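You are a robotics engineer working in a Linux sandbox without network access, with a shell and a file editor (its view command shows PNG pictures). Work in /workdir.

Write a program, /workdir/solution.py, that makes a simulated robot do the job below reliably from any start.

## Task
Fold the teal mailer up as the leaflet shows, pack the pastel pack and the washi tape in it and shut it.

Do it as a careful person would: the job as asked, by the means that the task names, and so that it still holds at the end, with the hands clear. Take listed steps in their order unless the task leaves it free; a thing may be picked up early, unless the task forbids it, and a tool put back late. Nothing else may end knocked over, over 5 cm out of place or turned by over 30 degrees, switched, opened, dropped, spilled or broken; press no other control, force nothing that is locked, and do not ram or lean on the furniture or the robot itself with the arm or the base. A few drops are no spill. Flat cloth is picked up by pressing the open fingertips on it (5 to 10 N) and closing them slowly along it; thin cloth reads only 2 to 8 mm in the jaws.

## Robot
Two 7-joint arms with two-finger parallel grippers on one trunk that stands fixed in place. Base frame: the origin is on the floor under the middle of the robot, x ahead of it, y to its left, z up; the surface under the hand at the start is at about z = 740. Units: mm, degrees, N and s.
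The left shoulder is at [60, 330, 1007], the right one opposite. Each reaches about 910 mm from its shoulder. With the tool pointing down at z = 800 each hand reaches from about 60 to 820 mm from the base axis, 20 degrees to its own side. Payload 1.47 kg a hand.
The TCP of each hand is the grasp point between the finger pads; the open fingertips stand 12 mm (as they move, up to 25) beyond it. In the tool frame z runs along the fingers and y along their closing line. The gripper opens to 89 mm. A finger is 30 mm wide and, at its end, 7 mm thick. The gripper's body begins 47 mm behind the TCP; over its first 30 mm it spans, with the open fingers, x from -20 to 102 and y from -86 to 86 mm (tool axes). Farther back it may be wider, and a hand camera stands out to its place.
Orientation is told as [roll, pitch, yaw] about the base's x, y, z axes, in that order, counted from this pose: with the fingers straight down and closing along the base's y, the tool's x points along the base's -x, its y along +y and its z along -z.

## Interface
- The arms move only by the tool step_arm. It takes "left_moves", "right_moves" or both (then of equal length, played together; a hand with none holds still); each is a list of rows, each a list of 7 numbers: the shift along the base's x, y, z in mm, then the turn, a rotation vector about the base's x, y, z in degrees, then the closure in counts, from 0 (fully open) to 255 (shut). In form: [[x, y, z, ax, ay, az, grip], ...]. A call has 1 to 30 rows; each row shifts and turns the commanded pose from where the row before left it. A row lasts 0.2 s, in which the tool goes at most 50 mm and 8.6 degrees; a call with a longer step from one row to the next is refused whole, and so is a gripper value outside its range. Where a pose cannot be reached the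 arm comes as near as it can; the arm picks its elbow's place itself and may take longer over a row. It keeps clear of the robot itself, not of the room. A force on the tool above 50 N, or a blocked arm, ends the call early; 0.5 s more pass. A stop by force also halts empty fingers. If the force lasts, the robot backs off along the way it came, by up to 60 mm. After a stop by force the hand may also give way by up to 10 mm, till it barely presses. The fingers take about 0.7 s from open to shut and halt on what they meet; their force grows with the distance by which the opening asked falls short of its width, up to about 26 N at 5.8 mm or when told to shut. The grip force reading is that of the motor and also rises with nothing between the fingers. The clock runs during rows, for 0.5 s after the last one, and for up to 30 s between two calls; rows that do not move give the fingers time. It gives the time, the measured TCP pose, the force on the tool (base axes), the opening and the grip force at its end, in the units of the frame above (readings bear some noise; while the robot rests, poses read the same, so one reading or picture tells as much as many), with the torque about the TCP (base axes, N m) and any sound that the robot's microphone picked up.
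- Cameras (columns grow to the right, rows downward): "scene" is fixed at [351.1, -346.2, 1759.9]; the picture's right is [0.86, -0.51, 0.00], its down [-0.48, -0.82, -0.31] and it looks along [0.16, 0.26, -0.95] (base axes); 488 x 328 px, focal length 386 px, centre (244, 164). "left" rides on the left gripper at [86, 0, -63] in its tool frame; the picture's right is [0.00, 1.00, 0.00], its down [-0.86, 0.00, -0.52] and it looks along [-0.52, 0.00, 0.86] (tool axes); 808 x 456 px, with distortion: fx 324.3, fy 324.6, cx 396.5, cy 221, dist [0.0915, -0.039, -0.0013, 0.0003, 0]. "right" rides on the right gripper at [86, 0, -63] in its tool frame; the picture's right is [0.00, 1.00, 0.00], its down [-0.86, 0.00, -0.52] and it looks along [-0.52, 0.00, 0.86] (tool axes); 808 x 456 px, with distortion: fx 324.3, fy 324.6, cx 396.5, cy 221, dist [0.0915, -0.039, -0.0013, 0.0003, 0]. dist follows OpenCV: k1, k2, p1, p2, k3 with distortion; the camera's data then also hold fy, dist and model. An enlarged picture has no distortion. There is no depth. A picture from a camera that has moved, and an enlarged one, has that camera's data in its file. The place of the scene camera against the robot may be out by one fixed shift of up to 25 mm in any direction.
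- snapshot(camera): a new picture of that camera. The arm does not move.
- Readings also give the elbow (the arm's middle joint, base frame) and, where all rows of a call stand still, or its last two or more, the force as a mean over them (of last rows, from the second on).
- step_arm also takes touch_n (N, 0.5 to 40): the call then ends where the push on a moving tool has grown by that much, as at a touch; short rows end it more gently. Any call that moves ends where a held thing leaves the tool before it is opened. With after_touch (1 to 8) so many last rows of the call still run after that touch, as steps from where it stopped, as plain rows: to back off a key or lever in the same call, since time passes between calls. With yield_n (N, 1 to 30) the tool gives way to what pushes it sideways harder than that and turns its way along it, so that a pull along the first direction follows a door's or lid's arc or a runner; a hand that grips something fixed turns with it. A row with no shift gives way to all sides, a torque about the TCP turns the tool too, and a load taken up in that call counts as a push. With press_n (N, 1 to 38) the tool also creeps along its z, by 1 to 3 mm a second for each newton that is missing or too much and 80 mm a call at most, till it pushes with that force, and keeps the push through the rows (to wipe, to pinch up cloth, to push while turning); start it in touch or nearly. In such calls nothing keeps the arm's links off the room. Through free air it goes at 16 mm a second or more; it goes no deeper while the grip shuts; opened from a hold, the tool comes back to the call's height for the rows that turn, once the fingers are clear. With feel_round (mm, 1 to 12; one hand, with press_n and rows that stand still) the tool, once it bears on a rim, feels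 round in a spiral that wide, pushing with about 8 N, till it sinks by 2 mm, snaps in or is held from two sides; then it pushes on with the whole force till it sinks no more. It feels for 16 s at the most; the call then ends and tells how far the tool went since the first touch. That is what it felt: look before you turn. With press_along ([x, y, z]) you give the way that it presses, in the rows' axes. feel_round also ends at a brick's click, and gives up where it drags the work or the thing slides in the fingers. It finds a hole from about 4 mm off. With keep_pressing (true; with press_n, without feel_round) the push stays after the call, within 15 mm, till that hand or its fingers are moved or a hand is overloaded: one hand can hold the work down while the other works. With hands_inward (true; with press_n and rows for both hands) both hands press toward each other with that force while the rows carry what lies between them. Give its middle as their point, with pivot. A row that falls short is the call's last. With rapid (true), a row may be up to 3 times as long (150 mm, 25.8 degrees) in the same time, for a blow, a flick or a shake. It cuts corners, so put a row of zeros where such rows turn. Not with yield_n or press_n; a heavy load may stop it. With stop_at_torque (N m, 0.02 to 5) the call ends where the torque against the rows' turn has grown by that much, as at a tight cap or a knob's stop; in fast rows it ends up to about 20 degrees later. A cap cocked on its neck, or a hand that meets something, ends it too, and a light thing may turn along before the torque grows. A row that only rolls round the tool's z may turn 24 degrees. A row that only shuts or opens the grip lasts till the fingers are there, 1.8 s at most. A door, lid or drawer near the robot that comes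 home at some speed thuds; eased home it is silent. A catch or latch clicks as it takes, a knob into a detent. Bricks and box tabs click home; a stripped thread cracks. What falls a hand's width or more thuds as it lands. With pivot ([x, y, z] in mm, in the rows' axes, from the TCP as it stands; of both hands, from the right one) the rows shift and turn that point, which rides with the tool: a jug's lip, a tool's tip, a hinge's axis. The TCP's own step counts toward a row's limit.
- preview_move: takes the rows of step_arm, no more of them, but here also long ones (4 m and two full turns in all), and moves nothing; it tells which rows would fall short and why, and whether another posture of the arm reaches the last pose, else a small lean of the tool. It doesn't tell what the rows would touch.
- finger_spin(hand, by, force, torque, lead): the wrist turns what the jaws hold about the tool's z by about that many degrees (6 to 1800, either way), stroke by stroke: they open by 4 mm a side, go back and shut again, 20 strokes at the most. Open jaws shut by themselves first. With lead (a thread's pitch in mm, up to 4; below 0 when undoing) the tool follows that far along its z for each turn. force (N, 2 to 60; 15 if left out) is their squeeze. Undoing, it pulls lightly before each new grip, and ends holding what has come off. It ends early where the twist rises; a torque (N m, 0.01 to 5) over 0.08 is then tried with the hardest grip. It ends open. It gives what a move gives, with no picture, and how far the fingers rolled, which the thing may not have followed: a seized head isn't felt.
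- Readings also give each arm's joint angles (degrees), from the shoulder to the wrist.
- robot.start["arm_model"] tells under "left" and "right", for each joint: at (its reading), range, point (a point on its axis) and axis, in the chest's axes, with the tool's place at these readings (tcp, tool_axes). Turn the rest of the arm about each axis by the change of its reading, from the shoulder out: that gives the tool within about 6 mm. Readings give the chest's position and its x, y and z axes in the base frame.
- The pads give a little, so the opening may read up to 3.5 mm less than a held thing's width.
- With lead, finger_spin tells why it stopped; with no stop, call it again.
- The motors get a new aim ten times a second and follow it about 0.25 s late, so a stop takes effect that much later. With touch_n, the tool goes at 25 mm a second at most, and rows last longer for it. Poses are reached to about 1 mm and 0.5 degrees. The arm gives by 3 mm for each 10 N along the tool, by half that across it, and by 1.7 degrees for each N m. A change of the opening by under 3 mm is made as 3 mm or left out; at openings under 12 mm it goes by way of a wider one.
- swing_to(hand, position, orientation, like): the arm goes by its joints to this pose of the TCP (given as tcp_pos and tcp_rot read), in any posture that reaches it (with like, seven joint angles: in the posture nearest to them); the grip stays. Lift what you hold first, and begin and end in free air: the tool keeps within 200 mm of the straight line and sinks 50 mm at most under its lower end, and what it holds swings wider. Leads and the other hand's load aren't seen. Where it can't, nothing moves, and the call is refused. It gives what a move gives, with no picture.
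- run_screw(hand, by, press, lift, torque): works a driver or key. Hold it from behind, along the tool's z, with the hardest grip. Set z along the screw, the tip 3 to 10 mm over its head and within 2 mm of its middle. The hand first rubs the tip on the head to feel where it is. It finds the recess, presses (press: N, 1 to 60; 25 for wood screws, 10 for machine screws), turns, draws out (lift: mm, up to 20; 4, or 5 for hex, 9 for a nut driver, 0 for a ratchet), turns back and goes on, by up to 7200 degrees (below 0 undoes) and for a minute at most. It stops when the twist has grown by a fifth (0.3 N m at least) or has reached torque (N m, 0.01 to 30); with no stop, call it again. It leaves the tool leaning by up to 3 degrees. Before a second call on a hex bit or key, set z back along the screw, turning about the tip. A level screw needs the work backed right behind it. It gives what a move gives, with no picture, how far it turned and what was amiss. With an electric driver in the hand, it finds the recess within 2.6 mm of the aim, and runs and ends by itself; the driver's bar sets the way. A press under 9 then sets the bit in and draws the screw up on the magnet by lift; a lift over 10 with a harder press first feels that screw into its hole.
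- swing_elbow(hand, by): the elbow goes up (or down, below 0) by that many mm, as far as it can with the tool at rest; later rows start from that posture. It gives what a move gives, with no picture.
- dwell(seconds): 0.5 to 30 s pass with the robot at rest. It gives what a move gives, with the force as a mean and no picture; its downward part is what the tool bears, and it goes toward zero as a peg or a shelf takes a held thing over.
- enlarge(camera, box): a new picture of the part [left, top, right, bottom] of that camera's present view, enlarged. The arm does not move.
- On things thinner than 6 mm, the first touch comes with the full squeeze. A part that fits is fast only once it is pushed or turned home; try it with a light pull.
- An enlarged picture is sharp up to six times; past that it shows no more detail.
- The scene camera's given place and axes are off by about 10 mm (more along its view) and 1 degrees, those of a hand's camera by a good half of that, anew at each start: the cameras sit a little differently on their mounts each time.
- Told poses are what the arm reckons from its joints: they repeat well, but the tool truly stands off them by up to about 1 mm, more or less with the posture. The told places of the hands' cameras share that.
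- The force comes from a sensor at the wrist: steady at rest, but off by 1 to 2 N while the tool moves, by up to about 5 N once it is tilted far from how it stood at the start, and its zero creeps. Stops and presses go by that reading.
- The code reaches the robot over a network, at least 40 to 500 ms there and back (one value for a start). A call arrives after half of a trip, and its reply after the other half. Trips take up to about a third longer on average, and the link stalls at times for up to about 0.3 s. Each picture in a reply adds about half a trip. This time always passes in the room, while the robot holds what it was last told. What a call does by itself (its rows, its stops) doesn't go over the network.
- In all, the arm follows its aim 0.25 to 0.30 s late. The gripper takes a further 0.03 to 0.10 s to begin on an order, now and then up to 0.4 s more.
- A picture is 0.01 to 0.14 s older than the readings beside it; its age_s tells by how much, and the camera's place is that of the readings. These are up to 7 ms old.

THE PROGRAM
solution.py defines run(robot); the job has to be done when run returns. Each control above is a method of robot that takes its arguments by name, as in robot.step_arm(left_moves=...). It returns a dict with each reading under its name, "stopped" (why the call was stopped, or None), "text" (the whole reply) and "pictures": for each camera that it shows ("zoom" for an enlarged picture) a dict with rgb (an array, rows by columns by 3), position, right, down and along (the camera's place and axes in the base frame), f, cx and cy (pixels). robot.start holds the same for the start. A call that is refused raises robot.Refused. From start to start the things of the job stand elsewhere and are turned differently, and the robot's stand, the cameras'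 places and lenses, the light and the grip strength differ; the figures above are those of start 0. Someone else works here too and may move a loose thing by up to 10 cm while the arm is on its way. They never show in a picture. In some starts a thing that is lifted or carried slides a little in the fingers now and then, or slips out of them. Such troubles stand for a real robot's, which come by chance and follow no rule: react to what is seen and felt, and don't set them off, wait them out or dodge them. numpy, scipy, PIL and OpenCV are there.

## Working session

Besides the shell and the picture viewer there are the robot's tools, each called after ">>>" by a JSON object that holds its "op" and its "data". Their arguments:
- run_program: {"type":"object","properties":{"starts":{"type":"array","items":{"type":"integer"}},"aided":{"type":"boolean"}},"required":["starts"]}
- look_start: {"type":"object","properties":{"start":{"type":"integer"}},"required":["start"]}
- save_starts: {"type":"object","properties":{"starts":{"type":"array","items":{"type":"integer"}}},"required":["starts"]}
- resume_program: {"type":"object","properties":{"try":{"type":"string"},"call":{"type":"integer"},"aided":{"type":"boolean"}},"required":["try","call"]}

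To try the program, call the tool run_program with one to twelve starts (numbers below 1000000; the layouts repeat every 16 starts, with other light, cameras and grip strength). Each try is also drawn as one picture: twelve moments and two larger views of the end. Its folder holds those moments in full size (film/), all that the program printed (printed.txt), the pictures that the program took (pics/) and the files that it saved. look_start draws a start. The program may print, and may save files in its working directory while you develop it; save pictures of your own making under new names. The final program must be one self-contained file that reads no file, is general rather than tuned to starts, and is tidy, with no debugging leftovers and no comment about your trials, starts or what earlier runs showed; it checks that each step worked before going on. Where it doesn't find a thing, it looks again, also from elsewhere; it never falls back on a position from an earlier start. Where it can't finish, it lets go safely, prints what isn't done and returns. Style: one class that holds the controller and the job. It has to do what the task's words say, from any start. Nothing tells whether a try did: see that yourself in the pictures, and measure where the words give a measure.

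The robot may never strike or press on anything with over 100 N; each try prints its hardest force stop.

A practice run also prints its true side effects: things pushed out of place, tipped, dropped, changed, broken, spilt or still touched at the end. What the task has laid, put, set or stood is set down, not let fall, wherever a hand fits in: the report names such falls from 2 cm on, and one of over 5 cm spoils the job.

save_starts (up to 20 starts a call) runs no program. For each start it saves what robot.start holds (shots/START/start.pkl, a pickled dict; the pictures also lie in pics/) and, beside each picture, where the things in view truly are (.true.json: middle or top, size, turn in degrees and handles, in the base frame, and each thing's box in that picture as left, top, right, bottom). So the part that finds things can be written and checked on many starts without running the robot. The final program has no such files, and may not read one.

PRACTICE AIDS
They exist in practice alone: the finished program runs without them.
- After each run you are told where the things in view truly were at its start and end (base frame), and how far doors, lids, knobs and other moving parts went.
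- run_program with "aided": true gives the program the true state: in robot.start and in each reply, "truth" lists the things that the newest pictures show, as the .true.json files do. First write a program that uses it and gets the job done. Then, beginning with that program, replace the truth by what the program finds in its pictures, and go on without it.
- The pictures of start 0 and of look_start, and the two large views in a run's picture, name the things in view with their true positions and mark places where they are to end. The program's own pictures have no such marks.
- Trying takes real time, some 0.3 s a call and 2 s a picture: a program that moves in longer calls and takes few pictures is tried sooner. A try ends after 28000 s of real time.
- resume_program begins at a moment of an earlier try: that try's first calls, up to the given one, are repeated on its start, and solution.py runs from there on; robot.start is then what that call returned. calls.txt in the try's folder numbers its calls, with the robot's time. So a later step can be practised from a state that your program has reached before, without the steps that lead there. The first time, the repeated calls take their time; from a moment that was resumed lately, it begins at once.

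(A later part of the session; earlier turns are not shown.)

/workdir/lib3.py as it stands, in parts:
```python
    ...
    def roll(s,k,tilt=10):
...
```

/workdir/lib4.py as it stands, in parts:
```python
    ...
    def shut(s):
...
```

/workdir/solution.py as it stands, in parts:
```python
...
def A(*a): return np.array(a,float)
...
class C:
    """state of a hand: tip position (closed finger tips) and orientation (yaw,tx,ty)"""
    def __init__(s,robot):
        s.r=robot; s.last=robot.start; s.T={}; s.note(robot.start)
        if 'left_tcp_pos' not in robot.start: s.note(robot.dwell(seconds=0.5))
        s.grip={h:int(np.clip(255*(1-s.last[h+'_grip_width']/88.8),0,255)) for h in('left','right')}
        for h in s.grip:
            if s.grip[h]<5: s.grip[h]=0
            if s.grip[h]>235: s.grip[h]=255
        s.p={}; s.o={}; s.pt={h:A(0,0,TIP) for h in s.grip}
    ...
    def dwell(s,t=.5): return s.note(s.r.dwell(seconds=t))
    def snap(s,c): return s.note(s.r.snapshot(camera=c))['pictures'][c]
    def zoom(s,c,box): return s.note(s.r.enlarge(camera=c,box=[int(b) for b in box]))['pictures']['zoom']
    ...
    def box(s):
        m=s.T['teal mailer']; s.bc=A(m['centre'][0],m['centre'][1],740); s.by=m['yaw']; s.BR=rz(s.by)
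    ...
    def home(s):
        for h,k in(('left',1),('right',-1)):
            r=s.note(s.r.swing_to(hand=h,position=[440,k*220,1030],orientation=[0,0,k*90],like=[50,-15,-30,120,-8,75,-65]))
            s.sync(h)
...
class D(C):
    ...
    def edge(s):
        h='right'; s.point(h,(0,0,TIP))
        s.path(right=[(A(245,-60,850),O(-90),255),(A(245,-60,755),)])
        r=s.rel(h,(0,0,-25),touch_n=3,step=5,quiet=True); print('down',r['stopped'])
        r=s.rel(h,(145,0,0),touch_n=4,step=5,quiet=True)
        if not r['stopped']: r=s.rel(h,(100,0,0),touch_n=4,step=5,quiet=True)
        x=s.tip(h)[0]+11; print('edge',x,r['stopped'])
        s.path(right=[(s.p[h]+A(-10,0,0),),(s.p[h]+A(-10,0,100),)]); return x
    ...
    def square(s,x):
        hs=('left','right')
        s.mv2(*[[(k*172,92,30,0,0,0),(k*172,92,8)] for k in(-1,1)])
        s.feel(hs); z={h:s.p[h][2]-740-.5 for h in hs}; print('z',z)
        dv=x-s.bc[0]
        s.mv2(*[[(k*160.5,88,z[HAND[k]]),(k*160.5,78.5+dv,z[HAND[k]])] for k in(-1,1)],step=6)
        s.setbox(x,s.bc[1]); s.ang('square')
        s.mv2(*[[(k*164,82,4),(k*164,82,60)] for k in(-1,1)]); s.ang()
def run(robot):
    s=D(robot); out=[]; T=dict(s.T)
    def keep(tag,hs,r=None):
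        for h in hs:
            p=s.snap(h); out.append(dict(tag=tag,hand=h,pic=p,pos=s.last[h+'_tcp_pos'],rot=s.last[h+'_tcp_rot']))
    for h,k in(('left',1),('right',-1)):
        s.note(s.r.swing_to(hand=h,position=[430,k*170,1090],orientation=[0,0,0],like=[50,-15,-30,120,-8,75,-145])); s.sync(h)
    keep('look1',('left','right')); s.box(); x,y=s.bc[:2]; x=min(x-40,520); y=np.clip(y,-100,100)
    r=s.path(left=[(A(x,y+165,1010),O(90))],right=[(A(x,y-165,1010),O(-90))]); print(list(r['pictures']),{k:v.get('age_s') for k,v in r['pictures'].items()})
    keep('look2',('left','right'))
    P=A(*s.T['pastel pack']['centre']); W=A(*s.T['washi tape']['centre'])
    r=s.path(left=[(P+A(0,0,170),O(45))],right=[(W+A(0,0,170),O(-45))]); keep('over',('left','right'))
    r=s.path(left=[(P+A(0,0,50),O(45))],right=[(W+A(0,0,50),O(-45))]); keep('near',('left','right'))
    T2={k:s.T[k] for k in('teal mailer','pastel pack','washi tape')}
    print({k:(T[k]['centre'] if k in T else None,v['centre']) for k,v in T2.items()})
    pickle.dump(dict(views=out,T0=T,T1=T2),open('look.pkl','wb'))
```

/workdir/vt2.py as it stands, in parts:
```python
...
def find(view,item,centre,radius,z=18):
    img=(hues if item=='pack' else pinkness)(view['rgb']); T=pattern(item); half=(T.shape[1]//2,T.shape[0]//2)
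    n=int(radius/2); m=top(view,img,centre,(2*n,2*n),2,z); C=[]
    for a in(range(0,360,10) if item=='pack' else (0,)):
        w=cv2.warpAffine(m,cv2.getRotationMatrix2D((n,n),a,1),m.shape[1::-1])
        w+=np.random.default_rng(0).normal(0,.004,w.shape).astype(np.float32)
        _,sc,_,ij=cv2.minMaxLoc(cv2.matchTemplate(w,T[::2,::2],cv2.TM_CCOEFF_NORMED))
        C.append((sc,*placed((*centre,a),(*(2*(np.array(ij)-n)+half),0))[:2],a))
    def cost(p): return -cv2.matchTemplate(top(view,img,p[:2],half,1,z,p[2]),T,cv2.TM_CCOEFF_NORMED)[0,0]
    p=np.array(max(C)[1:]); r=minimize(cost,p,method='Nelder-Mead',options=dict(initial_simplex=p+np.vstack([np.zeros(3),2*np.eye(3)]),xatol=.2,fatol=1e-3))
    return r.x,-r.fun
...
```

```bash
cd /workdir && cat > src/00_head.py <<'EOF'
"""Fold the teal mailer, pack the pastel pack and the washi tape in it and shut it.

Units are mm, degrees, N and s. The mailer's frame has its origin under the middle of its base,
u along the front wall, v toward the lid and z up from the table. A side, and the hand on that side,
is k = -1 (left) or +1 (right); s = k * u is the distance toward a hand's own side.
"""
import cv2
import numpy as np
from scipy.optimize import least_squares, minimize
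from scipy.spatial.transform import Rotation

# ---- Robot
HAND = {-1: "left", 1: "right"}
LEAD = -1                       # the hand that takes the front wall first
OPEN = 88.8                     # widest opening of the jaws
FINGERS_DOWN = np.diag([-1.0, 1.0, -1.0])

# ---- Table
TABLE = 740.0
SQUARE = -90.0                  # the mailer's heading with its front wall toward the robot
ROBOT = (0.0, 0.0, SQUARE)      # the base frame, told like the mailer's
WORK_X, WORK_Y = 480.0, 43.0 * LEAD

# ---- Mailer
CARD = 2.5
HALF_DEPTH = 61.5               # from the base's middle to the front and back creases
WALL = 63.5
NOTCH = (160.5, 79.5)           # where a fingertip fits between an ear and a side flap
PINCH = WALL - 26               # from the fingertips that hold the front wall to its crease
# Right half of the flat blank's outline, from the front edge round to the end of the tuck flap.
OUTLINE = [(0, -125), (95.5, -125), (128, -121), (153.5, -107), (153.5, -64.5), (166, -59.5), (230.5, -56.5),
           (230.5, 56.5), (166, 59.5), (153.5, 64.5), (153.5, 107), (128, 121), (90, 125), (106, 133),
           (119, 144), (129, 157), (142, 178), (142, 220), (88, 238.5), (83, 248), (83, 284), (78, 294),
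           (68, 301.5), (60, 303.5), (0, 303.5)]

# ---- Things to pack
PACK, TAPE = "pastel pack", "washi tape"
SIZE = {PACK: (50.0, 100.0), TAPE: (47.0, 47.0)}
HEIGHT = 18.0
LIKENESS = {PACK: 0.6, TAPE: 0.52}      # least correlation with the pattern of its top face
STRIPES = [(-17.3, (245, 205, 30)), (-10.4, (210, 45, 40)), (-3.5, (120, 60, 150)),
           (3.5, (40, 160, 150)), (10.4, (220, 180, 120)), (17.3, (40, 38, 36))]


def vec(*values):
    return np.array(values, float)


def sind(angle):
    return np.sin(np.radians(angle))


def cosd(angle):
    return np.cos(np.radians(angle))


def wrap(angle, period=360):
    return (angle + period / 2) % period - period / 2


def turned(rotvec):
    return Rotation.from_rotvec(rotvec, degrees=True).as_matrix()


def placed(frame, points):
    """Base-frame places of points that are given in a frame (x, y, heading) on the table."""
    return np.asarray(points, float) @ turned((0, 0, frame[2])).T + vec(frame[0], frame[1], TABLE)


def seen_from(frame, points):
    """The inverse of placed."""
    return (np.asarray(points, float) - vec(frame[0], frame[1], TABLE)) @ turned((0, 0, frame[2]))


def rectangle(half_u, half_v):
    return np.array([(-half_u, -half_v), (half_u, -half_v), (half_u, half_v), (-half_u, half_v)], float)


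def at_height(polygon, z):
    return np.column_stack([polygon, np.full(len(polygon), z)])


def blank_outline():
    half = np.array(OUTLINE, float)
    return np.vstack([half, half[-2:0:-1] * (-1, 1)])


def edge_points(polygon, z, spacing=8.0):
    """Points along an anticlockwise polygon at height z, clear of its corners, and their outward normals."""
    points, normals = [], []
    for a, b in zip(polygon, np.roll(polygon, -1, axis=0)):
        length = np.linalg.norm(b - a)
        along = (b - a) / length
        for step in np.linspace(7, length - 7, int(length / spacing)) if length > 20 else ():
            points.append((*(a + step * along), z))
            normals.append((along[1], -along[0], 0))
    return np.array(points), np.array(normals)


def finger_reach(width):
    """How far the fingertips stand beyond the TCP at this opening: they swing on links."""
    return np.sqrt(55.0 ** 2 - (width / 2 - 8.9) ** 2) - 29.6


def tool_pose(goal):
    """TCP place and axes for a goal [place (3), yaw, lean along x and y, working point in the tool (3)]."""
    axes = turned((-goal[5], goal[4], 0)) @ turned((0, 0, goal[3])) @ FINGERS_DOWN
    return goal[:3] - axes @ goal[6:], axes


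def way(s=None, v=None, z=None, **more):
    """A waypoint of a hand's working point, in the mailer's frame or in the given `frame`.

    turn: where the hand's camera stands: 0 front, 90 inward, 180 toward the lid, 270 outward.
    out, ahead: how far the hand's body leans toward its own side and toward the lid.
    finger: 1 works with the tip of the finger that is inward at turn 0, not with the middle of the tips.
    deep: works with a point that much beyond the tips.
    width: the opening; with squeeze, the jaws are told to shut on something that wide.
    What is left out stays as it is, but naming `turn` clears the leans, `finger` and `deep`.
    """
    fields = dict(out=0, ahead=0, finger=0, deep=0) if "turn" in more else {}
    fields.update({"squeeze": False} if "width" in more else {}, s=s, v=v, z=z, **more)
    return {name: value for name, value in fields.items() if value is not None}


def project(view, points, mount=None):
    """Pixels of base-frame points in a view; the mount corrects the camera's told place and axes."""
    mount = view["mount"] if mount is None else mount
    local = ((np.asarray(points) - view["position"]) @ view["axes"] - mount[:3]) @ turned(mount[3:])
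    depth = np.maximum(local[..., 2], 1e-3)
    x, y = local[..., 0] / depth, local[..., 1] / depth
    k1, k2, p1, p2, k3 = view["dist"]
    r2 = np.minimum(x * x + y * y, 2.4)
    gain = 1 + r2 * (k1 + r2 * (k2 + r2 * k3))
    x, y = x * gain + 2 * p1 * x * y + p2 * (r2 + 2 * x * x), y * gain + p1 * (r2 + 2 * y * y) + 2 * p2 * x * y
    return np.clip(np.stack([view["f"] * x + view["cx"], view["fy"] * y + view["cy"]], -1), -9999, 9999)


def sample(image, pixels, outside=0.0):
    """An image's values at a grid of pixels."""
    pixels = pixels.astype(np.float32)
    return cv2.remap(image, pixels[..., 0], pixels[..., 1], cv2.INTER_LINEAR, borderValue=(outside,) * 3)


def top_view(view, image, frame, half, step, z):
    """An image of a view as it lies on the level z, round the origin of a frame."""
    u, v = np.meshgrid(*(np.arange(-h, h + step / 2, step) for h in half))
    return sample(image, project(view, placed(frame, np.stack([u, v, np.full_like(u, z)], -1))))


def tealness(rgb):
    """From -1 (surely not the mailer's colour) to 1 (surely the mailer's colour)."""
    r, g, b = cv2.split(cv2.GaussianBlur(rgb.astype(np.float32), (0, 0), 0.7))
    return np.clip((((g + b) / 2 - r) / (r + g + b + 30) - 0.04) / 0.10, -1, 1)


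def colouring(thing, rgb):
    """What a thing is matched by, little changed by shadows: pinkness for the tape, hues for the pack."""
    r, g, b = cv2.split(rgb.astype(np.float32))
    total = r + g + b + 50
    if thing == TAPE:
        return np.clip((r + b - 2 * g) / total, 0, 0.12)
    return cv2.merge([(r - g) / total, (b - g) / total, 0.15 * np.log(total / 600)])


def pattern(thing):
    """The colouring of a thing's top face, at one pixel a millimetre."""
    if thing == TAPE:
        ring = abs(np.hypot(*np.mgrid[-32:33, -32:33]) - 19.5) < 4.5
        return cv2.GaussianBlur(np.float32(ring), (0, 0), 1)
    along, across = np.mgrid[-48:49, -24:25]
    face = np.full((*along.shape, 3), (245, 240, 225), np.uint8)
    for offset, colour in STRIPES:
        face[(abs(across - offset) < 3) & (abs(along + 7) < 25.5)] = colour
    return colouring(thing, cv2.GaussianBlur(face, (0, 0), 1))


EOF
cat > src/10_motion.py <<'EOF'
class MailerJob:
    """The controller of both arms, and the job. A step that fails its check raises RuntimeError."""

    def __init__(self, robot):
        self.robot = robot
        self.reading = robot.start
        self.box = None             # the mailer's pose (x, y, heading)
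        self.edge = None            # x of the table's front edge
        self.things = {}            # last seen pose of the pack and of the tape
        self.mount = {k: np.zeros(6) for k in HAND}
        self.grip = {k: dict(width=OPEN, squeeze=False, finger=0, deep=0) for k in HAND}
        self.aim = {}               # the TCP pose that the robot was last told
        self.goal = {}              # where the working point is meant to be, see tool_pose
        for k in HAND:
            self.settle(k)

    # ------------------------------------------------------------------ moving and feeling

    def read(self, k, name):
        return np.array(self.reading[f"{HAND[k]}_{name}"], float)

    def force(self, k):
        return self.read(k, "wrist_force")

    def opening(self, k):
        return float(self.read(k, "grip_width"))

    def measured(self, k):
        axes = Rotation.from_euler("xyz", self.read(k, "tcp_rot"), degrees=True).as_matrix() @ FINGERS_DOWN
        return self.read(k, "tcp_pos"), axes

    def working_point(self, k):
        grip = self.grip[k]
        return vec(0, k * grip["finger"] * grip["width"] / 2, finger_reach(grip["width"]) + grip["deep"])

    def tip(self, k):
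        """Where the working point truly is, in the base frame."""
        place, axes = self.measured(k)
        return place + axes @ self.working_point(k)

    def height(self, k):
        return self.tip(k)[2] - TABLE

    def settle(self, k):
        """Take the measured pose as both the commanded and the wanted one."""
        self.aim[k] = self.measured(k)
        axes = self.aim[k][1]
        back = -axes[:, 2]
        lean = back[:2] * np.degrees(np.arccos(min(back[2], 1.0))) / max(np.linalg.norm(back[:2]), 1e-9)
        upright = turned((lean[1], -lean[0], 0)) @ axes @ FINGERS_DOWN
        near = self.goal[k][3] if k in self.goal else 0.0
        yaw = near + wrap(np.degrees(np.arctan2(upright[1, 0], upright[0, 0])) - near)
        self.goal[k] = np.r_[self.tip(k), yaw, lean, self.working_point(k)]

    def next_goal(self, k, goal, waypoint):
        """The goal that a waypoint makes of the one before it."""
        frame = waypoint.get("frame", self.box)
        self.grip[k].update({name: waypoint[name] for name in self.grip[k] if name in waypoint})
        twist, axes = wrap(frame[2] - SQUARE), turned((0, 0, frame[2]))[:2, :2]
        u, v, z = seen_from(frame, goal[:3])
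        lean_u, lean_v = goal[4:6] @ axes
        f = {**dict(s=k * u, v=v, z=z, turn=k * (twist - goal[3]), out=k * lean_u, ahead=lean_v), **waypoint}
        return np.r_[placed(frame, (k * f["s"], f["v"], f["z"])), twist - k * f["turn"],
                     axes @ (k * f["out"], f["ahead"]), self.working_point(k)]

    def closure(self, k):
        return 255 if self.grip[k]["squeeze"] else int(round(255 * (1 - self.grip[k]["width"] / OPEN)))

    def move(self, k, *waypoints, **options):
        return self.move_both({k: waypoints}, **options)

    def move_both(self, paths, step=38, **options):
        """Lead the hands through their waypoints together; True if a touch that was asked for ended it."""
        targets = []
        if any(np.linalg.norm(tool_pose(self.goal[k])[0] - self.aim[k][0]) > 2 for k in HAND):
            targets.append({k: (*tool_pose(self.goal[k]), self.closure(k)) for k in HAND})
        for i in range(max(map(len, paths.values()))):
            before = dict(self.goal)
            for k, waypoints in paths.items():
                if i < len(waypoints):
                    self.goal[k] = self.next_goal(k, before[k], waypoints[i])
            change = {k: self.goal[k] - before[k] for k in HAND}
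            rows = max(max(np.linalg.norm(tool_pose(self.goal[k])[0] - tool_pose(before[k])[0]) / step,
                           np.linalg.norm(change[k][3:6]) / 8) for k in HAND)
            for part in np.linspace(0, 1, max(int(np.ceil(rows - 1e-6)), 1) + 1)[1:]:
                targets.append({k: (*tool_pose(before[k] + part * change[k]), self.closure(k)) for k in HAND})
        return self.play(targets, list(paths), options)

    def play(self, targets, movers, options):
        """Send TCP poses and closures as rows, and deal with what stops them."""
        while targets:
            batch, targets = targets[:30], targets[30:]
            rows = {}
            for k in HAND:
                if k in movers or np.linalg.norm(batch[-1][k][0] - self.aim[k][0]) > 1:
                    poses = [self.aim[k]] + [target[k] for target in batch]
                    rows[f"{HAND[k]}_moves"] = [
                        [*(b[0] - a[0]).tolist(), *Rotation.from_matrix(b[1] @ a[1].T).as_rotvec(degrees=True).tolist(),
                         b[2]] for a, b in zip(poses, poses[1:])]
                    self.aim[k] = poses[-1][:2]
            self.reading = self.robot.step_arm(**rows, **options)
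            text = self.reading["text"]
            if not self.reading["stopped"] and "out of reach" not in text:
                continue
            self.aim = {k: self.measured(k) for k in HAND}
            if "left the tool" in text and not any(self.lost(k) for k in HAND):
                gaps = [sum(np.linalg.norm(target[k][0] - self.aim[k][0]) + 300 * np.linalg.norm(
                    target[k][1] - self.aim[k][1]) for k in movers) for target in batch]
                targets = batch[int(np.argmin(gaps)):] + targets
                continue
            for k in movers:
                self.settle(k)
            if "as much as was asked" in text:
                return True
            raise RuntimeError(self.reading["stopped"] or "a pose is out of reach")
        return False

    def lost(self, k):
        """Whether a hand that should hold something has shut on nothing."""
        return self.grip[k]["squeeze"] and self.opening(k) < 0.4 * self.grip[k]["width"]

    def jaws(self, k, width, squeeze=False):
        """Open or shut the jaws with the arm at rest."""
        place, axes = tool_pose(self.goal[k])
        self.grip[k].update(width=width, squeeze=squeeze)
        self.goal[k] = np.r_[place + axes @ self.working_point(k), self.goal[k][3:6], self.working_point(k)]
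        self.move(k, way(frame=ROBOT))

    def wait(self, seconds):
        self.reading = self.robot.dwell(seconds=seconds)

    def feel_down(self, k, lowest, push=3):
        """Lower a hand till it touches; its height there, or None if nothing is met."""
        return self.height(k) if self.move(k, way(z=lowest, frame=ROBOT), step=4, touch_n=push) else None

    def swing(self, k, frame, s, v, z, turn):
        """Take a hand through free air into the arm's usual posture, fingers down, with the TCP at a place."""
        yaw = wrap(frame[2] - SQUARE) - k * turn
        self.reading = self.robot.swing_to(hand=HAND[k], position=placed(frame, (k * s, v, z)).tolist(),
                                           orientation=[0, 0, float(wrap(yaw))],
                                           like=[50, -15, -30, 120, -8, 75, float(-k * yaw - 150)])
        self.goal[k][3] = yaw
        self.settle(k)

    @staticmethod
    def check(holds, trouble):
        if not holds:
            raise RuntimeError(trouble)

EOF
cat > src/20_see.py <<'EOF'
    # ------------------------------------------------------------------ seeing

    def look(self, k):
        picture = self.robot.snapshot(camera=HAND[k])["pictures"][HAND[k]]
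        axes = np.array([picture["right"], picture["down"], picture["along"]], float).T
        return dict(picture, k=k, axes=axes, position=np.array(picture["position"], float), mount=self.mount[k],
                    teal=tealness(picture["rgb"]))

    @staticmethod
    def search_blank(views, step=6.0, half=(780, 660), size=56):
        """The rough pose at which the flat blank covers the most teal, or None if that is too little."""
        middle = (560, 0, SQUARE)
        teal = sum(top_view(view, view["teal"], middle, half, step, CARD) for view in views)
        found = []
        for angle in range(-180, 180, 5):
            shape = np.zeros((2 * size + 1,) * 2, np.float32)
            corners = blank_outline() @ turned((0, 0, angle))[:2, :2].T / step + size
            cv2.fillPoly(shape, [np.int32(corners * 16)], 1, shift=4)
            _, cover, _, pixel = cv2.minMaxLoc(cv2.matchTemplate(teal, shape, cv2.TM_CCORR))
            place = placed(middle, (*((np.array(pixel) + size) * step - half), 0))
            found.append((cover / shape.sum(), place[0], place[1], wrap(angle + SQUARE)))
        return np.array(max(found)[1:]) if max(found)[0] > 0.5 else None

    @staticmethod
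    def mailer_edges(view, pose, flat_sides):
        """Points and outward normals, in its frame, where the mailer stands out against the table in a view.

        flat_sides is None for the flat blank; else the walls stand, but for the sides that it lists.
        """
        if flat_sides is None:
            return edge_points(blank_outline(), CARD)
        rim = rectangle(99.5, 63)
        lid = [(u, v, z) for u in (-150, 150) for v, z in ((55, 70), (10, 250), (110, 250), (70, 70))]
        solids = [np.vstack([at_height(rim, 0), at_height(rim, 65)]), lid]
        points, normals = map(np.vstack, zip(edge_points(rim, 0), edge_points(rim, 65)))
        for k in flat_sides:
            flap = np.array([(166, -59.5), (230.5, -56.5), (230.5, 56.5), (166, 59.5)]) * k
            solids.append(at_height(rectangle(66, 59) + (k * 164, 0), CARD))
            standing = k * normals[:, 0] < 0.5
            points, normals = map(np.vstack, zip((points[standing], normals[standing]), edge_points(flap, CARD)))
        covered = np.zeros(view["teal"].shape, np.float32)
        for solid in solids:
            cv2.fillConvexPoly(covered, cv2.convexHull(np.int32(project(view, placed(pose, solid)))), 1)
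        free = sample(covered, project(view, placed(pose, points + 5 * normals))[None], 1)[0] < 0.5
        return points[free], normals[free]

    @staticmethod
    def trace(view, pose, points, normals, reach, band=8):
        """The edge points at which teal ends within reach, with their normals and the pixels of that end."""
        offsets = np.arange(-reach - band / 2, reach + band / 2 + 0.1, 0.5)
        pixels = project(view, placed(pose, points[:, None] + offsets[None, :, None] * normals[:, None]))
        sums = np.cumsum(np.pad(sample(view["teal"], pixels, np.nan), ((0, 0), (1, 0))), axis=1)
        fall = (2 * sums[:, band:-band] - sums[:, :-2 * band] - sums[:, 2 * band:]) / band
        best, every = np.nan_to_num(fall).argmax(axis=1), np.arange(len(points))
        good = (fall[every, best] > 0.8) & (best > 0) & (best < fall.shape[1] - 1) & ~np.isnan(sums[:, -1])
        ends = (pixels[every, best + band - 1] + pixels[every, best + band]) / 2
        return points[good], normals[good], ends[good]

    def fit_mailer(self, views, pose, flat_sides=None, calibrate=False):
        """The pose that lays the mailer's edges on the pictures' edges, or None if too few of them agree.

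        With calibrate, the hand cameras' mounts are fitted too: the blank is their target.
        """
        def mount(x, view):
            return x[3:9] if view["k"] < 0 else x[9:15]

        def misses(x, view, points, normals, ends):
            a, b = (project(view, placed(x[:3], p), mount(x, view))
                    for p in (points, points + np.cross((0, 0, 1), normals)))
            along, across = b - a, ends - a
            return (along[:, 0] * across[:, 1] - along[:, 1] * across[:, 0]) / np.linalg.norm(along, axis=1)

        x = np.r_[pose, self.mount[-1], self.mount[1]]
        free = 15 if calibrate else 3
        for reach in (26, 14, 7, 4):
            traced, sought = [], 0
            for view in views:
                view = dict(view, mount=mount(x, view))
                points, normals = self.mailer_edges(view, x[:3], flat_sides)
                if len(points):
                    sought += np.isfinite(sample(view["teal"], project(view, placed(x[:3], points))[None], np.nan)).sum()
                    traced.append((view, *self.trace(view, x[:3], points, normals, reach)))
            if sum(len(part[1]) for part in traced) < 15:
                return None

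            def errors(guess):
                full = np.r_[guess, x[free:]]
                doubt = full[3:free] / np.tile((3, 3, 5, 0.3, 0.3, 0.3), 2)[:free - 3]
                return np.concatenate([misses(full, *part) for part in traced if len(part[1])] + [doubt])

            x[:free] = least_squares(errors, x[:free], loss="cauchy", f_scale=reach / 4, x_scale="jac").x
        agreeing = np.vstack([part[2][abs(misses(x, *part)) < 2.5] for part in traced if len(part[1])])
        self.quality = (len(agreeing), sought, np.linalg.eigvalsh(agreeing[:, :2].T @ agreeing[:, :2]).round())
        if len(agreeing) < 0.55 * sought or np.linalg.eigvalsh(agreeing[:, :2].T @ agreeing[:, :2])[0] < 5:
            return None
        if calibrate:
            self.mount = {-1: x[3:9], 1: x[9:15]}
        return vec(x[0], x[1], wrap(x[2]))

    def search_box(self, view, flat_sides):
        """The rough pose of the raised mailer, within a good hand's width of where it was."""
        points, normals = self.mailer_edges(view, self.box, flat_sides)
        probes = np.concatenate([points + gap * normals for gap in (-20, -6, 6, 20)])
        signs = np.repeat((1, 1, -1, -1), len(points))
        shifts = at_height(np.mgrid[-120:121:8, -120:121:8].reshape(2, -1).T, 0)
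        found = []
        for heading in self.box[2] + np.arange(-45, 46, 5):
            pixels = project(view, placed((*self.box[:2], heading), probes) + shifts[:, None])
            scores = sample(view["teal"], pixels) @ signs
            found.append((scores.max(), *(self.box[:2] + shifts[scores.argmax(), :2]), heading))
        return np.array(max(found)[1:])

    @staticmethod
    def spot(view, thing, near, radius, z=HEIGHT):
        """The pose of the pack or the tape, with its top at height z within radius of a place, or None."""
        image, face = colouring(thing, view["rgb"]), pattern(thing)
        half, n = (face.shape[1] // 2, face.shape[0] // 2), int(radius + 60) // 2
        region = top_view(view, image, (*near[:2], 0), (2 * n, 2 * n), 2.0, z)
        grain = np.random.default_rng(0).normal(0, 0.004, region.shape).astype(np.float32)
        found = []
        for heading in range(0, 360, 10) if thing == PACK else (0,):
            upright = cv2.warpAffine(region, cv2.getRotationMatrix2D((n, n), heading, 1), region.shape[1::-1])
            _, score, _, pixel = cv2.minMaxLoc(cv2.matchTemplate(upright + grain, face[::2, ::2], cv2.TM_CCOEFF_NORMED))
            found.append((score, *placed((*near[:2], heading), (*(2 * (np.array(pixel) - n) + half), 0))[:2], heading))

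        def unlikeness(pose):
            return -cv2.matchTemplate(top_view(view, image, pose, half, 1.0, z), face, cv2.TM_CCOEFF_NORMED)[0, 0]

        rough = np.array(max(found)[1:])
        simplex = rough + np.vstack([np.zeros(3), 2 * np.eye(3)])
        best = minimize(unlikeness, rough, method="Nelder-Mead", options=dict(initial_simplex=simplex, xatol=0.2))
        return best.x if -best.fun > LIKENESS[thing] else None

    def overview(self, v=430, s=170):
        """Pictures of the table from both hands, held high."""
        for k in HAND:
            self.swing(k, ROBOT, s, v, 350, 0)
        return [self.look(k) for k in HAND]

    def find_blank(self):
        """Find the flat blank, and calibrate the hand cameras on it from two sides."""
        for v, s in ((430, 170), (380, 230), (520, 260), (430, 140)):
            views = self.overview(v, s)
            rough = self.search_blank(views)
            if rough is None:
                continue
            above = (min(rough[0] - 40, 520), np.clip(rough[1], -100, 100), SQUARE)
            self.move_both({k: [way(165, 0, 260, turn=90, frame=above)] for k in HAND})
            self.box = self.fit_mailer(views + [self.look(k) for k in HAND], rough, calibrate=True)
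            if self.box is not None:
                return [dict(view, mount=self.mount[view["k"]]) for view in views]
        raise RuntimeError("the flat mailer is not to be seen")

    def find_blank_again(self):
        """Measure the flat blank's pose from where the hands are, or else from higher up."""
        views = [self.look(k) for k in HAND]
        pose = self.fit_mailer(views, self.box)
        if pose is None:
            self.find_blank()
        else:
            self.box = pose

    def find_box(self, k, flat_sides=()):
        """Measure the raised mailer's pose with a hand that is free to rise beside it."""
        for s, v in ((40, -10), (110, -20), (10, -50), (170, 0)):
            self.move(k, way(z=280, frame=ROBOT), way(s, v, 280, turn=10, width=OPEN))
            view = self.look(k)
            pose = self.fit_mailer([view], self.box, flat_sides)
            if pose is None:
                pose = self.fit_mailer([view], self.search_box(view, flat_sides), flat_sides)
            if pose is not None:
                self.box = pose
                return view
        raise RuntimeError("the mailer is not to be seen")

EOF
cat > src/30_lay.py <<'EOF'
    # ------------------------------------------------------------------ laying the blank out

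    def prepare(self):
        """Find everything, and lay the blank square to the robot with its front wall over the table's edge."""
        views = self.find_blank()
        for thing in SIZE:
            found = [self.spot(view, thing, (560, 0), 560) for view in views[::1 if thing == PACK else -1]]
            self.things[thing] = next((pose for pose in found if pose is not None), None)
        self.feel_table_edge()
        for _ in range(8):
            if np.linalg.norm(self.box[:2] - (self.edge + 122, WORK_Y)) < 7 and abs(wrap(self.box[2] - SQUARE)) < 2.5:
                self.push_to_edge()
                if np.all(abs(self.box - (self.edge + 97, WORK_Y, SQUARE)) < (4, 12, 1.5)):
                    return
            self.make_room()
            self.slide_blank()
        raise RuntimeError("the blank does not stay where it is laid")

    def feel_table_edge(self):
        k = LEAD
        self.move_both({k: [way(20, 245, 120, turn=90, width=0, frame=ROBOT), way(z=15, frame=ROBOT)],
                        -k: [way(260, 450, 260, turn=90, frame=ROBOT)]})
        self.check(self.feel_down(k, -10) is None, "the table is too near to work at its edge")
        self.check(self.move(k, way(v=490, frame=ROBOT), step=5, touch_n=4), "the table's edge is not felt")
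        self.edge = self.tip(k)[0] + 11
        self.move(k, way(v=self.edge - 25, frame=ROBOT), way(z=120, frame=ROBOT), way(160, 400, 200, frame=ROBOT))

    def plan_slide(self, pose):
        """One slide of the blank toward its place: the left hand's notch, and the poses on the way.

        The fingertips sit in two opposite notches, whose line may stand 64 degrees from the robot's shoulders.
        """
        spread = np.degrees(np.arctan2(NOTCH[1], NOTCH[0]))
        off = wrap(pose[2] - SQUARE)
        sense = np.sign(off) or 1.0
        if abs(off) < 93:
            notch, slant, end = vec(-NOTCH[0], sense * NOTCH[1], 0), -sense * spread, 0.0
        else:
            notch, slant, end = vec(NOTCH[0], sense * NOTCH[1], 0), sense * (spread - 180), sense * 90
        parts = np.linspace(0, 1, int(max(abs(off - end) / 4, np.linalg.norm(pose[:2] - (self.edge + 122, WORK_Y)) / 9)) + 3)
        angles = off + (end - off) * parts
        on_table = self.edge + np.maximum(np.hypot(*NOTCH) * abs(sind(angles + slant)) + 32, 122)
        shifted = np.minimum(1.6 * parts, 1)
        xs = np.maximum(pose[0] + (on_table[-1] - pose[0]) * shifted, np.minimum(on_table, max(pose[0], on_table[-1])))
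        xs = np.minimum(xs, pose[0] + 12 * np.arange(len(xs)))
        return notch, np.column_stack([xs, pose[1] + (WORK_Y - pose[1]) * shifted, SQUARE + angles])

    def slide_blank(self):
        """Slide and turn the blank between two fingertips, and see where it has got to."""
        planned = self.box
        notch, poses = self.plan_slide(planned)
        stance = {k: self.notch_stance(k, -k * notch, poses) for k in HAND}

        def in_notch(k, gap, z, frame):
            u, v, _ = -k * (notch + gap * np.sign(notch))
            return way(k * u, v, z, frame=frame, width=0, **stance[k])

        self.move_both({k: [way(z=200, frame=ROBOT), in_notch(k, 12, 170, planned)] for k in HAND})
        self.find_blank_again()
        if np.linalg.norm(self.box[:2] - planned[:2]) > 5 or abs(wrap(self.box[2] - planned[2])) > 2:
            return
        self.move_both({k: [in_notch(k, 12, 12, planned)] for k in HAND})
        level = {k: self.feel_down(k, -10) for k in HAND}
        if all(z is not None and z < 8 for z in level.values()):
            self.move_both({k: [in_notch(k, 0, level[k] - 0.5, planned)] for k in HAND}, step=5)
            self.move_both({k: [in_notch(k, 0, level[k] - 0.5, pose) for pose in poses[1:]] for k in HAND})
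            self.box = poses[-1]
        self.move_both({k: [in_notch(k, 3, 8, self.box), in_notch(k, 3, 170, self.box)] for k in HAND})
        self.find_blank_again()

    @staticmethod
    def notch_stance(k, notch, poses):
        """How a hand stands in a notch: jaws along u, leaning along u only as far as the arm's reach needs."""
        twist = wrap(poses[len(poses) // 2, 2] - SQUARE)
        turn = 180 * round((110 + k * twist) / 180)
        for out in sorted(range(-40, 41, 4), key=abs):
            wrists = [placed(pose, notch + 272 * vec(k * sind(out), 0, 0)) for pose in poses]
            if np.linalg.norm(np.array(wrists)[:, :2] - (60, -330 * k), axis=1).max() < 675:
                break
        return dict(turn=turn, out=out)

    def push_to_edge(self):
        """Push the blank square by its back notches till its front wall stands out over the table's edge."""
        def in_notch(gap, z):
            return way(NOTCH[0] + gap, NOTCH[1] + gap, z, turn=180, width=0)

        self.move_both({k: [way(z=170, frame=ROBOT), in_notch(12, 100), in_notch(12, 8)] for k in HAND})
        level = {k: self.feel_down(k, -10) for k in HAND}
        if all(z is not None and z < 4 for z in level.values()):
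            self.move_both({k: [way(NOTCH[0], NOTCH[1] + 9, level[k] - 0.5)] for k in HAND}, step=6)
            self.box = vec(self.edge + 97, self.box[1], SQUARE)
            self.move_both({k: [way(NOTCH[0], NOTCH[1] - 1)] for k in HAND}, step=6)
        self.move_both({k: [in_notch(3, 4), in_notch(3, 170)] for k in HAND})
        self.find_blank_again()

    def room_needed(self, cell=4):
        """A function that tells how far points lie from what the blank and the fingers will pass over."""
        taken = np.zeros((1200 // cell, 1600 // cell), np.uint8)

        def cells(points):
            return np.clip(np.int32((points[..., :2] + (0, 800)) / cell), 0, np.array(taken.shape) - 1)

        def take(frame, polygon):
            cv2.fillPoly(taken, [cells(placed(frame, at_height(polygon, 0)))[:, ::-1].copy()], 1)

        pose = self.box
        for _ in range(2):
            notch, poses = self.plan_slide(pose)
            for pose in poses:
                take(pose, blank_outline())
                for k in HAND:
                    take(pose, rectangle(20, 28) + k * (notch + 6 * np.sign(notch))[:2])
        take((self.edge + 97, WORK_Y, SQUARE), blank_outline())
        take((self.work_x(), WORK_Y, SQUARE), rectangle(245, 150))
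        take((self.edge + 97, WORK_Y, SQUARE), rectangle(245, 110))
        distance = cv2.distanceTransform(1 - taken, cv2.DIST_L2, 5) * cell
        return lambda points: distance[tuple(np.moveaxis(cells(points), -1, 0))]

    def work_x(self):
        return max(WORK_X, self.edge + 80)

    def make_room(self):
        """Set the pack and the tape aside if the blank or the hands need their place."""
        room = self.room_needed()
        for thing in SIZE:
            if self.things[thing] is None:
                self.find_thing(thing)
            x, y, heading = self.things[thing]
            outline = np.mgrid[-1:1:5j, -1:1:9j].reshape(2, -1).T * SIZE[thing] / 2
            outline = at_height(outline if thing == PACK else outline[np.hypot(*outline.T) < 27], 0)
            if room(placed(self.things[thing], outline)).min() > 8:
                continue
            k = -1 if y > WORK_Y else 1
            spots = [(spot_x, -k * side, heading) for spot_x in np.arange(self.edge + 80, min(self.edge + 400, 680), 15)
                     for side in range(200, 500, 10)]
            spots = [spot for spot in spots if room(placed(spot, outline)).min() > 22]
            spots.sort(key=lambda spot: np.hypot(spot[0] - x, spot[1] - y) + 2 * max(abs(spot[1]) - abs(y), 0))
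            self.set_aside(thing, k, spots)

EOF
cat > src/40_fold.py <<'EOF'
    # ------------------------------------------------------------------ folding the box

    def fold_box(self):
        self.raise_front_and_back()
        self.fold_ear(-LEAD, 1)
        self.fold_ear(-LEAD, -1)
        self.hold_front(-LEAD, 65, ahead=-10)
        self.release_front(LEAD)
        self.fold_ear(LEAD, -1)
        self.fold_ear(LEAD, 1)
        self.raise_side(LEAD)
        self.move(-LEAD, way(ahead=-15))
        self.release_front(-LEAD)
        self.gather_ears(-LEAD)
        self.roll_side(LEAD)
        self.move(-LEAD, way(z=100), way(220, 0, 150))
        self.find_box(LEAD, [-LEAD])
        self.swing(LEAD, self.box, 200, -60, 260, 270)
        self.hold_front(LEAD, 55)
        self.raise_side(-LEAD)
        self.roll_side(-LEAD)
        self.move(-LEAD, way(230, -20, 160))
        self.release_front(LEAD)

    def raise_front_and_back(self):
        """Crease the back wall by swinging the base up and over by its front wall, then crease the front wall."""
        k, s, base = LEAD, 65, 2 * HALF_DEPTH

        def under_front(angle, depth, gap=0.0):
            v = HALF_DEPTH - (base + WALL) * cosd(angle) + depth * sind(35) - gap
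            return way(s, v, (base + WALL) * sind(angle) - depth * cosd(35), turn=270, ahead=-35, finger=1, width=60)

        def swung(angle, ahead, radius=base):
            return way(s, HALF_DEPTH - radius * cosd(angle), 1.5 + radius * sind(angle), turn=270, ahead=ahead, deep=PINCH)

        self.move_both({k: [way(s + 40, -40, 90, turn=270, ahead=-10, finger=1, width=60), under_front(0, -30, 15)],
                        -k: [way(115, 100, 60, turn=180, width=OPEN)]})
        self.hold_down(-k, 115, 100)
        self.move(k, under_front(0, 18, 15), under_front(0, 18, 3), step=15)
        self.move(k, *[under_front(angle, 18 + angle / 7) for angle in np.linspace(0, 55, 13)])
        self.move(k, {**swung(55, -35), **way(width=CARD, squeeze=True)}, step=7)
        self.jaws(k, CARD, squeeze=True)
        self.check(not self.lost(k), "the front wall is not in the jaws")
        self.move(k, *[swung(angle, angle - 90) for angle in np.linspace(55, 82, 8)])
        radius = base
        while self.force(k)[2] < 7 and radius > base - 9:
            radius -= 1.5
            self.move(k, swung(82, -8, radius))
        self.move(-k, way(115, 104, 14), way(125, 140, 60), way(260, 150, 160, turn=150))
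        self.move(k, *[swung(angle, max(angle - 100, 0) / 4, radius) for angle in np.linspace(82, 132, 10)])
        self.wait(3.5)
        self.move(k, *[swung(angle, np.interp(angle, (80, 100, 132), (-35, -15, 8)), radius)
                       for angle in np.linspace(132, 80, 12)])
        self.move(k, *[way(s, HALF_DEPTH - 140 * cosd(angle), 3 + base * sind(angle), ahead=-min(angle, 45) * 7 / 9)
                       for angle in np.linspace(75, 0, 13)])
        self.box = vec(self.work_x(), self.box[1], SQUARE)
        self.move(k, way(s, -HALF_DEPTH, CARD, turn=270, deep=PINCH), step=20)
        self.move(k, way(ahead=32))
        self.wait(3.5)
        self.move(k, way(ahead=-10))
        self.check(not self.lost(k), "the front wall has left the jaws")

    def hold_down(self, k, s, v, depth=13):
        """Press the card on the table with open fingertips; the arm's give makes the force."""
        spot = placed(self.box, (k * s, v, CARD))
        outward = vec(spot[0] - 60, spot[1] + 330 * k, 0)
        u, low_v, z = seen_from(self.box, spot - depth * (outward / np.linalg.norm(outward) / 2 + (0, 0, 1)))
        self.move(k, way(s, v, CARD + 15))
        before = self.force(k)[2]
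        self.move(k, way(s, v, CARD + 2), way(k * u, low_v, z), step=7)
        self.check(self.force(k)[2] - before > 5, "the blank is not held down")

    def hold_front(self, k, s, ahead=0):
        """Pinch the front wall from above."""
        v = -HALF_DEPTH + 60 * sind(ahead)
        self.move(k, way(s + 90, v, 90, turn=270, out=8, ahead=ahead, deep=PINCH, width=40), way(s, v, 62),
                  way(s, -HALF_DEPTH, CARD))
        self.jaws(k, CARD, squeeze=True)
        self.check(1 < self.opening(k) < 7, "the front wall is not in the jaws")

    def release_front(self, k):
        self.jaws(k, 40)
        u, v, _ = seen_from(self.box, self.goal[k][:3] - 62 * tool_pose(self.goal[k])[1][:, 2])
        self.move(k, way(v=v, z=62), way(k * u + 90, v, 90))

    def crease(self, k, entry, sweep, top):
        """Push a flap round to an angle far past square and hold it there, so that it stays about square."""
        self.move(k, *entry, *[sweep(angle) for angle in np.linspace(0, top, 15)])
        self.wait(3)
        pushing = self.force(k)
        self.move(k, *[sweep(angle) for angle in np.linspace(top, 70, 7)])
        self.note("crease", pushing - self.force(k))

    def fold_ear(self, k, end):
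        """Fold in the ear on side k of the back wall (end 1) or the front wall (end -1)."""
        crease_v, top, twist = (77, 155, 40) if end > 0 else (68, 152, 0)

        def sweep(angle):
            v = crease_v - 40 * sind(angle) + 16 * np.clip(2 * cosd(angle), -1, 1)
            return way(95.5 + 40 * cosd(angle) + 6 * sind(angle), end * v, 28, out=45,
                       turn=180 + twist * np.clip((angle - 50) / 70, 0, 1))

        entry = [way(190, end * 115, 75, turn=180, out=45, width=0), way(175, end * 115, 28), way(135, end * 115, 28)]
        self.crease(k, entry, sweep, top)
        self.move(k, way(s=190, z=75))

    def raise_side(self, k):
        """While the other hand holds the front wall, get under the side flap and crease its wall and top."""
        def under(angle, gap):
            return way(102 + 135 * cosd(angle) - gap, angle / 2 - 50, 135 * sind(angle) - gap - 4)

        self.move(-k, way(z=66, ahead=0))
        self.move(k, way(235, -110, 90, turn=180, out=45, width=0), way(205, -100, 14), way(205, -50, 14))
        self.move(-k, way(z=CARD), step=20)
        self.move(k, under(28, 24), under(36, 21), under(45, 18), way(156, -20, 86), way(130, -10, 88), way(104, 0, 86))
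        self.move(k, way(78, 0, 85), step=8)
        self.wait(2)
        self.move(k, way(102, 0, 92), way(160, 0, 100), way(190, 0, 150))

    def gather_ears(self, k):
        """Draw the front and back walls upright by the ears of side k; this also holds the box."""
        self.move(k, way(97, 6, 100, turn=270, width=75), way(97, 6, 74))
        for width, v, z in ((75, 6, 66), (62, 2, 62), (46, 0, 57), (34, 0, 52), (24, 0, 44)):
            self.move(k, way(97, v, z, width=width))

    def roll_side(self, k):
        """Roll the inner wall down over the ears with one finger, pinch the walls together and press the tabs home."""
        def inner(s, z, width, lean=0):
            return way(s, -5, z, turn=0, out=-lean, finger=1, width=width)

        self.move(k, *[inner(s, z, 60) for s, z in ((195, 160), (195, 94), (150, 94), (68, 96), (48, 84), (42, 68),
                                                    (43, 55), (44, 40))])
        self.move(k, inner(50, 26, 56, 5), inner(53, 22, 56, 10), inner(62, 14, 47, 10), inner(69, 11, 40, 10))
        for stage in ([inner(76, 12, 32, 10)], [inner(82, 13, 24, 10)], [inner(87, 13, 16, 5)], [inner(91, 12, 6)] * 3):
            self.move(k, *stage)
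            self.check(np.linalg.norm(self.force(k)) < 25, "an inner wall jams")
        self.check(7 < self.opening(k) < 13, "an inner wall does not lie against its outer wall")
        self.jaws(k, 40)
        self.move(k, way(z=90))
        self.move(k, way(94, -5, 90, turn=0, width=0), way(z=72), way(z=63), way(z=55))
        self.move(k, way(z=110))

EOF
cat > src/50_pack.py <<'EOF'
    # ------------------------------------------------------------------ packing

    def hand_for(self, thing):
        return -1 if self.things[thing][1] > WORK_Y else 1

    def find_thing(self, thing):
        """Look for the pack or the tape all over the table."""
        for v, s in ((430, 170), (380, 300), (520, 330), (400, 420)):
            for k in HAND:
                self.move(k, way(z=320, frame=ROBOT))
            for view in self.overview(v, s):
                self.things[thing] = self.spot(view, thing, (560, 0), 620)
                if self.things[thing] is not None:
                    return
        raise RuntimeError(f"the {thing} is not to be seen")

    def over(self, k, thing, pose, z, **more):
        """A waypoint over a thing, with the jaws across it."""
        turn = 0 if thing == TAPE else (-k * pose[2] + 10) % 180 - 10
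        turn = turn if thing == TAPE else wrap(-k * pose[2] + 90 - 80, 180) + 80
        return way(0, 0, z, frame=(pose[0], pose[1], SQUARE), turn=turn, **more)

    def pick(self, thing):
        """Take a thing from the table, looking at it till the fingers go down; the hand that holds it."""
        width = SIZE[thing][0]
        for _ in range(6):
            k, planned = self.hand_for(thing), self.things[thing]
            if np.linalg.norm(self.tip(k)[:2] - planned[:2]) > 30:
                self.move(k, way(z=max(self.height(k), 130), frame=ROBOT), self.over(k, thing, planned, 130, width=OPEN))
            self.move(k, self.over(k, thing, planned, 45, width=OPEN))
            pose = self.things[thing] = self.spot(self.look(k), thing, planned, 30)
            if pose is None:
                self.move(k, way(z=240, frame=ROBOT))
                self.things[thing] = self.spot(self.look(k), thing, planned, 220)
                if self.things[thing] is None:
                    self.find_thing(thing)
                continue
            if np.linalg.norm(pose[:2] - planned[:2]) > 12:
                continue
            self.move(k, self.over(k, thing, pose, 28, width=width + 22))
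            if self.feel_down(k, 8, push=5) is None:
                self.jaws(k, width, squeeze=True)
                if abs(self.opening(k) - width + 1.5) < 5:
                    return k
                self.jaws(k, OPEN)
            self.move(k, way(z=45, frame=ROBOT))
        raise RuntimeError(f"the {thing} cannot be taken")

    def set_down(self, k, thing, floor=0.0):
        """Lower a held thing till it bears and let it go; False, still holding it, if it bears too high."""
        z = self.feel_down(k, floor - 3)
        if z is not None and z > floor + 15:
            return False
        self.jaws(k, SIZE[thing][0] + 7)
        return True

    def set_aside(self, thing, k, spots):
        """Move a thing to the first of the spots that has the table under it."""
        while spots and abs(spots[0][1]) > abs(self.things[thing][1]):
            beyond = (spots[0][0], spots[0][1] - 25 * k, SQUARE)
            self.move(k, way(z=130, frame=ROBOT), way(0, 0, 130, turn=45, width=0, frame=beyond), way(z=30, frame=ROBOT))
            z = self.feel_down(k, -8)
            self.move(k, way(z=60, frame=ROBOT))
            if z is not None and z > -4:
                break
            spots = [spot for spot in spots if abs(spot[1]) < abs(spots[0][1]) - 15]
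        self.check(spots, f"there is no room for the {thing}")
        k = self.pick(thing)
        spot = vec(*spots[0][:2], self.things[thing][2])
        self.move(k, way(z=20, frame=ROBOT), way(0, 0, frame=(*spot[:2], SQUARE)), step=20)
        self.check(self.set_down(k, thing), f"the {thing} cannot be set down")
        self.move(k, way(z=130, frame=ROBOT))
        self.things[thing] = spot

    def pack_things(self):
        """The pack goes in near the middle, where the hand fits, and is pushed aside to make room for the tape."""
        self.find_box(LEAD)
        self.retire(LEAD)
        k = self.put_in(PACK, 13)
        self.move(k, way(z=45), way(-27, 0, 45, width=0), way(z=8))
        self.move(k, way(18), step=8)
        self.move(k, way(10), way(z=100))
        view = self.find_box(k)
        self.note("pack", self.spot(view, PACK, self.box, 100, CARD + HEIGHT))
        self.retire(k)
        k = self.put_in(TAPE, 17)
        self.move(k, way(z=100))
        view = self.find_box(k)
        self.note("pack", self.spot(view, PACK, self.box, 100, CARD + HEIGHT))
        self.note("tape", self.spot(view, TAPE, self.box, 100, CARD + HEIGHT))
        self.retire(k)

    def retire(self, k):
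        """Take a hand from over the mailer to its own side."""
        self.move(k, way(s=260, v=-30))

    def put_in(self, thing, s):
        k = self.pick(thing)
        self.move(k, way(z=25, frame=ROBOT), way(215, 0, 25, turn=0), way(200, 0, 90), way(s, 0, 90), step=25)
        self.note("held", self.spot(self.look(k), thing, self.tip(k), 30, self.height(k) + HEIGHT - 5), self.tip(k))
        self.check(self.set_down(k, thing, CARD), f"the {thing} does not go in")
        return k

EOF
cat > src/60_shut.py <<'EOF'
    # ------------------------------------------------------------------ shutting

    def fold_lid_flaps(self):
        k = LEAD
        self.swing(k, self.box, 260, -30, 280, 270)
        self.swing(-k, self.box, 260, -30, 280, 270)
        self.move(k, way(190, 20, 220, turn=270, out=45, width=50), way(150, HALF_DEPTH, 211), way(70, HALF_DEPTH, 131))
        self.jaws(k, CARD, squeeze=True)
        self.check(1 < self.opening(k) < 7, "the lid is not in the jaws")
        self.fold_tuck(-k)
        self.fold_wing(-k)
        self.move(-k, way(190, -70, 150, turn=270, out=8))
        self.hold_front(-k, 55)
        self.jaws(k, 50)
        self.move(k, way(150, HALF_DEPTH, 211))
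        self.fold_wing(k)
        self.release_front(-k)

    def fold_tuck(self, k):
        def sweep(angle):
            return way(20, HALF_DEPTH - 44 * sind(angle) + 6.5 * np.clip(3 * cosd(angle), -1, 1),
                       183.5 + 44 * cosd(angle) + CARD / 2 * sind(angle))

        self.crease(k, [way(150, 0, 275, turn=270, width=0), way(20, 90, 275), way(20, 85, 227)], sweep, 148)
        self.move(k, way(180, 0, 240))

    def fold_wing(self, k):
        def sweep(angle):
            return way(87.5 + 40 * cosd(angle) + 5 * sind(angle),
                       HALF_DEPTH - 6 * cosd(angle) - 40 * sind(angle) + 16 * np.clip(2 * cosd(angle), -1, 1), 118)

        self.crease(k, [way(190, 95, 170, turn=180, out=60, width=0), way(170, 95, 118), way(128, 95, 118)], sweep, 155)
        self.move(k, way(s=190, z=150))

    def shut_lid(self):
        """One hand lowers the lid; the other stops the box from sliding, then guides the tuck flap inside."""
        guide, lid = LEAD, -LEAD

        def on_lid(angle):
            return way(0, HALF_DEPTH + 15 - 80 * cosd(angle) + CARD / 2 * sind(angle),
                       64 + 80 * sind(angle) + CARD / 2 * cosd(angle))

        self.move(lid, way(150, 0, 230, turn=200, width=50), way(0, 100, 230, turn=180), way(0, 95, 144))
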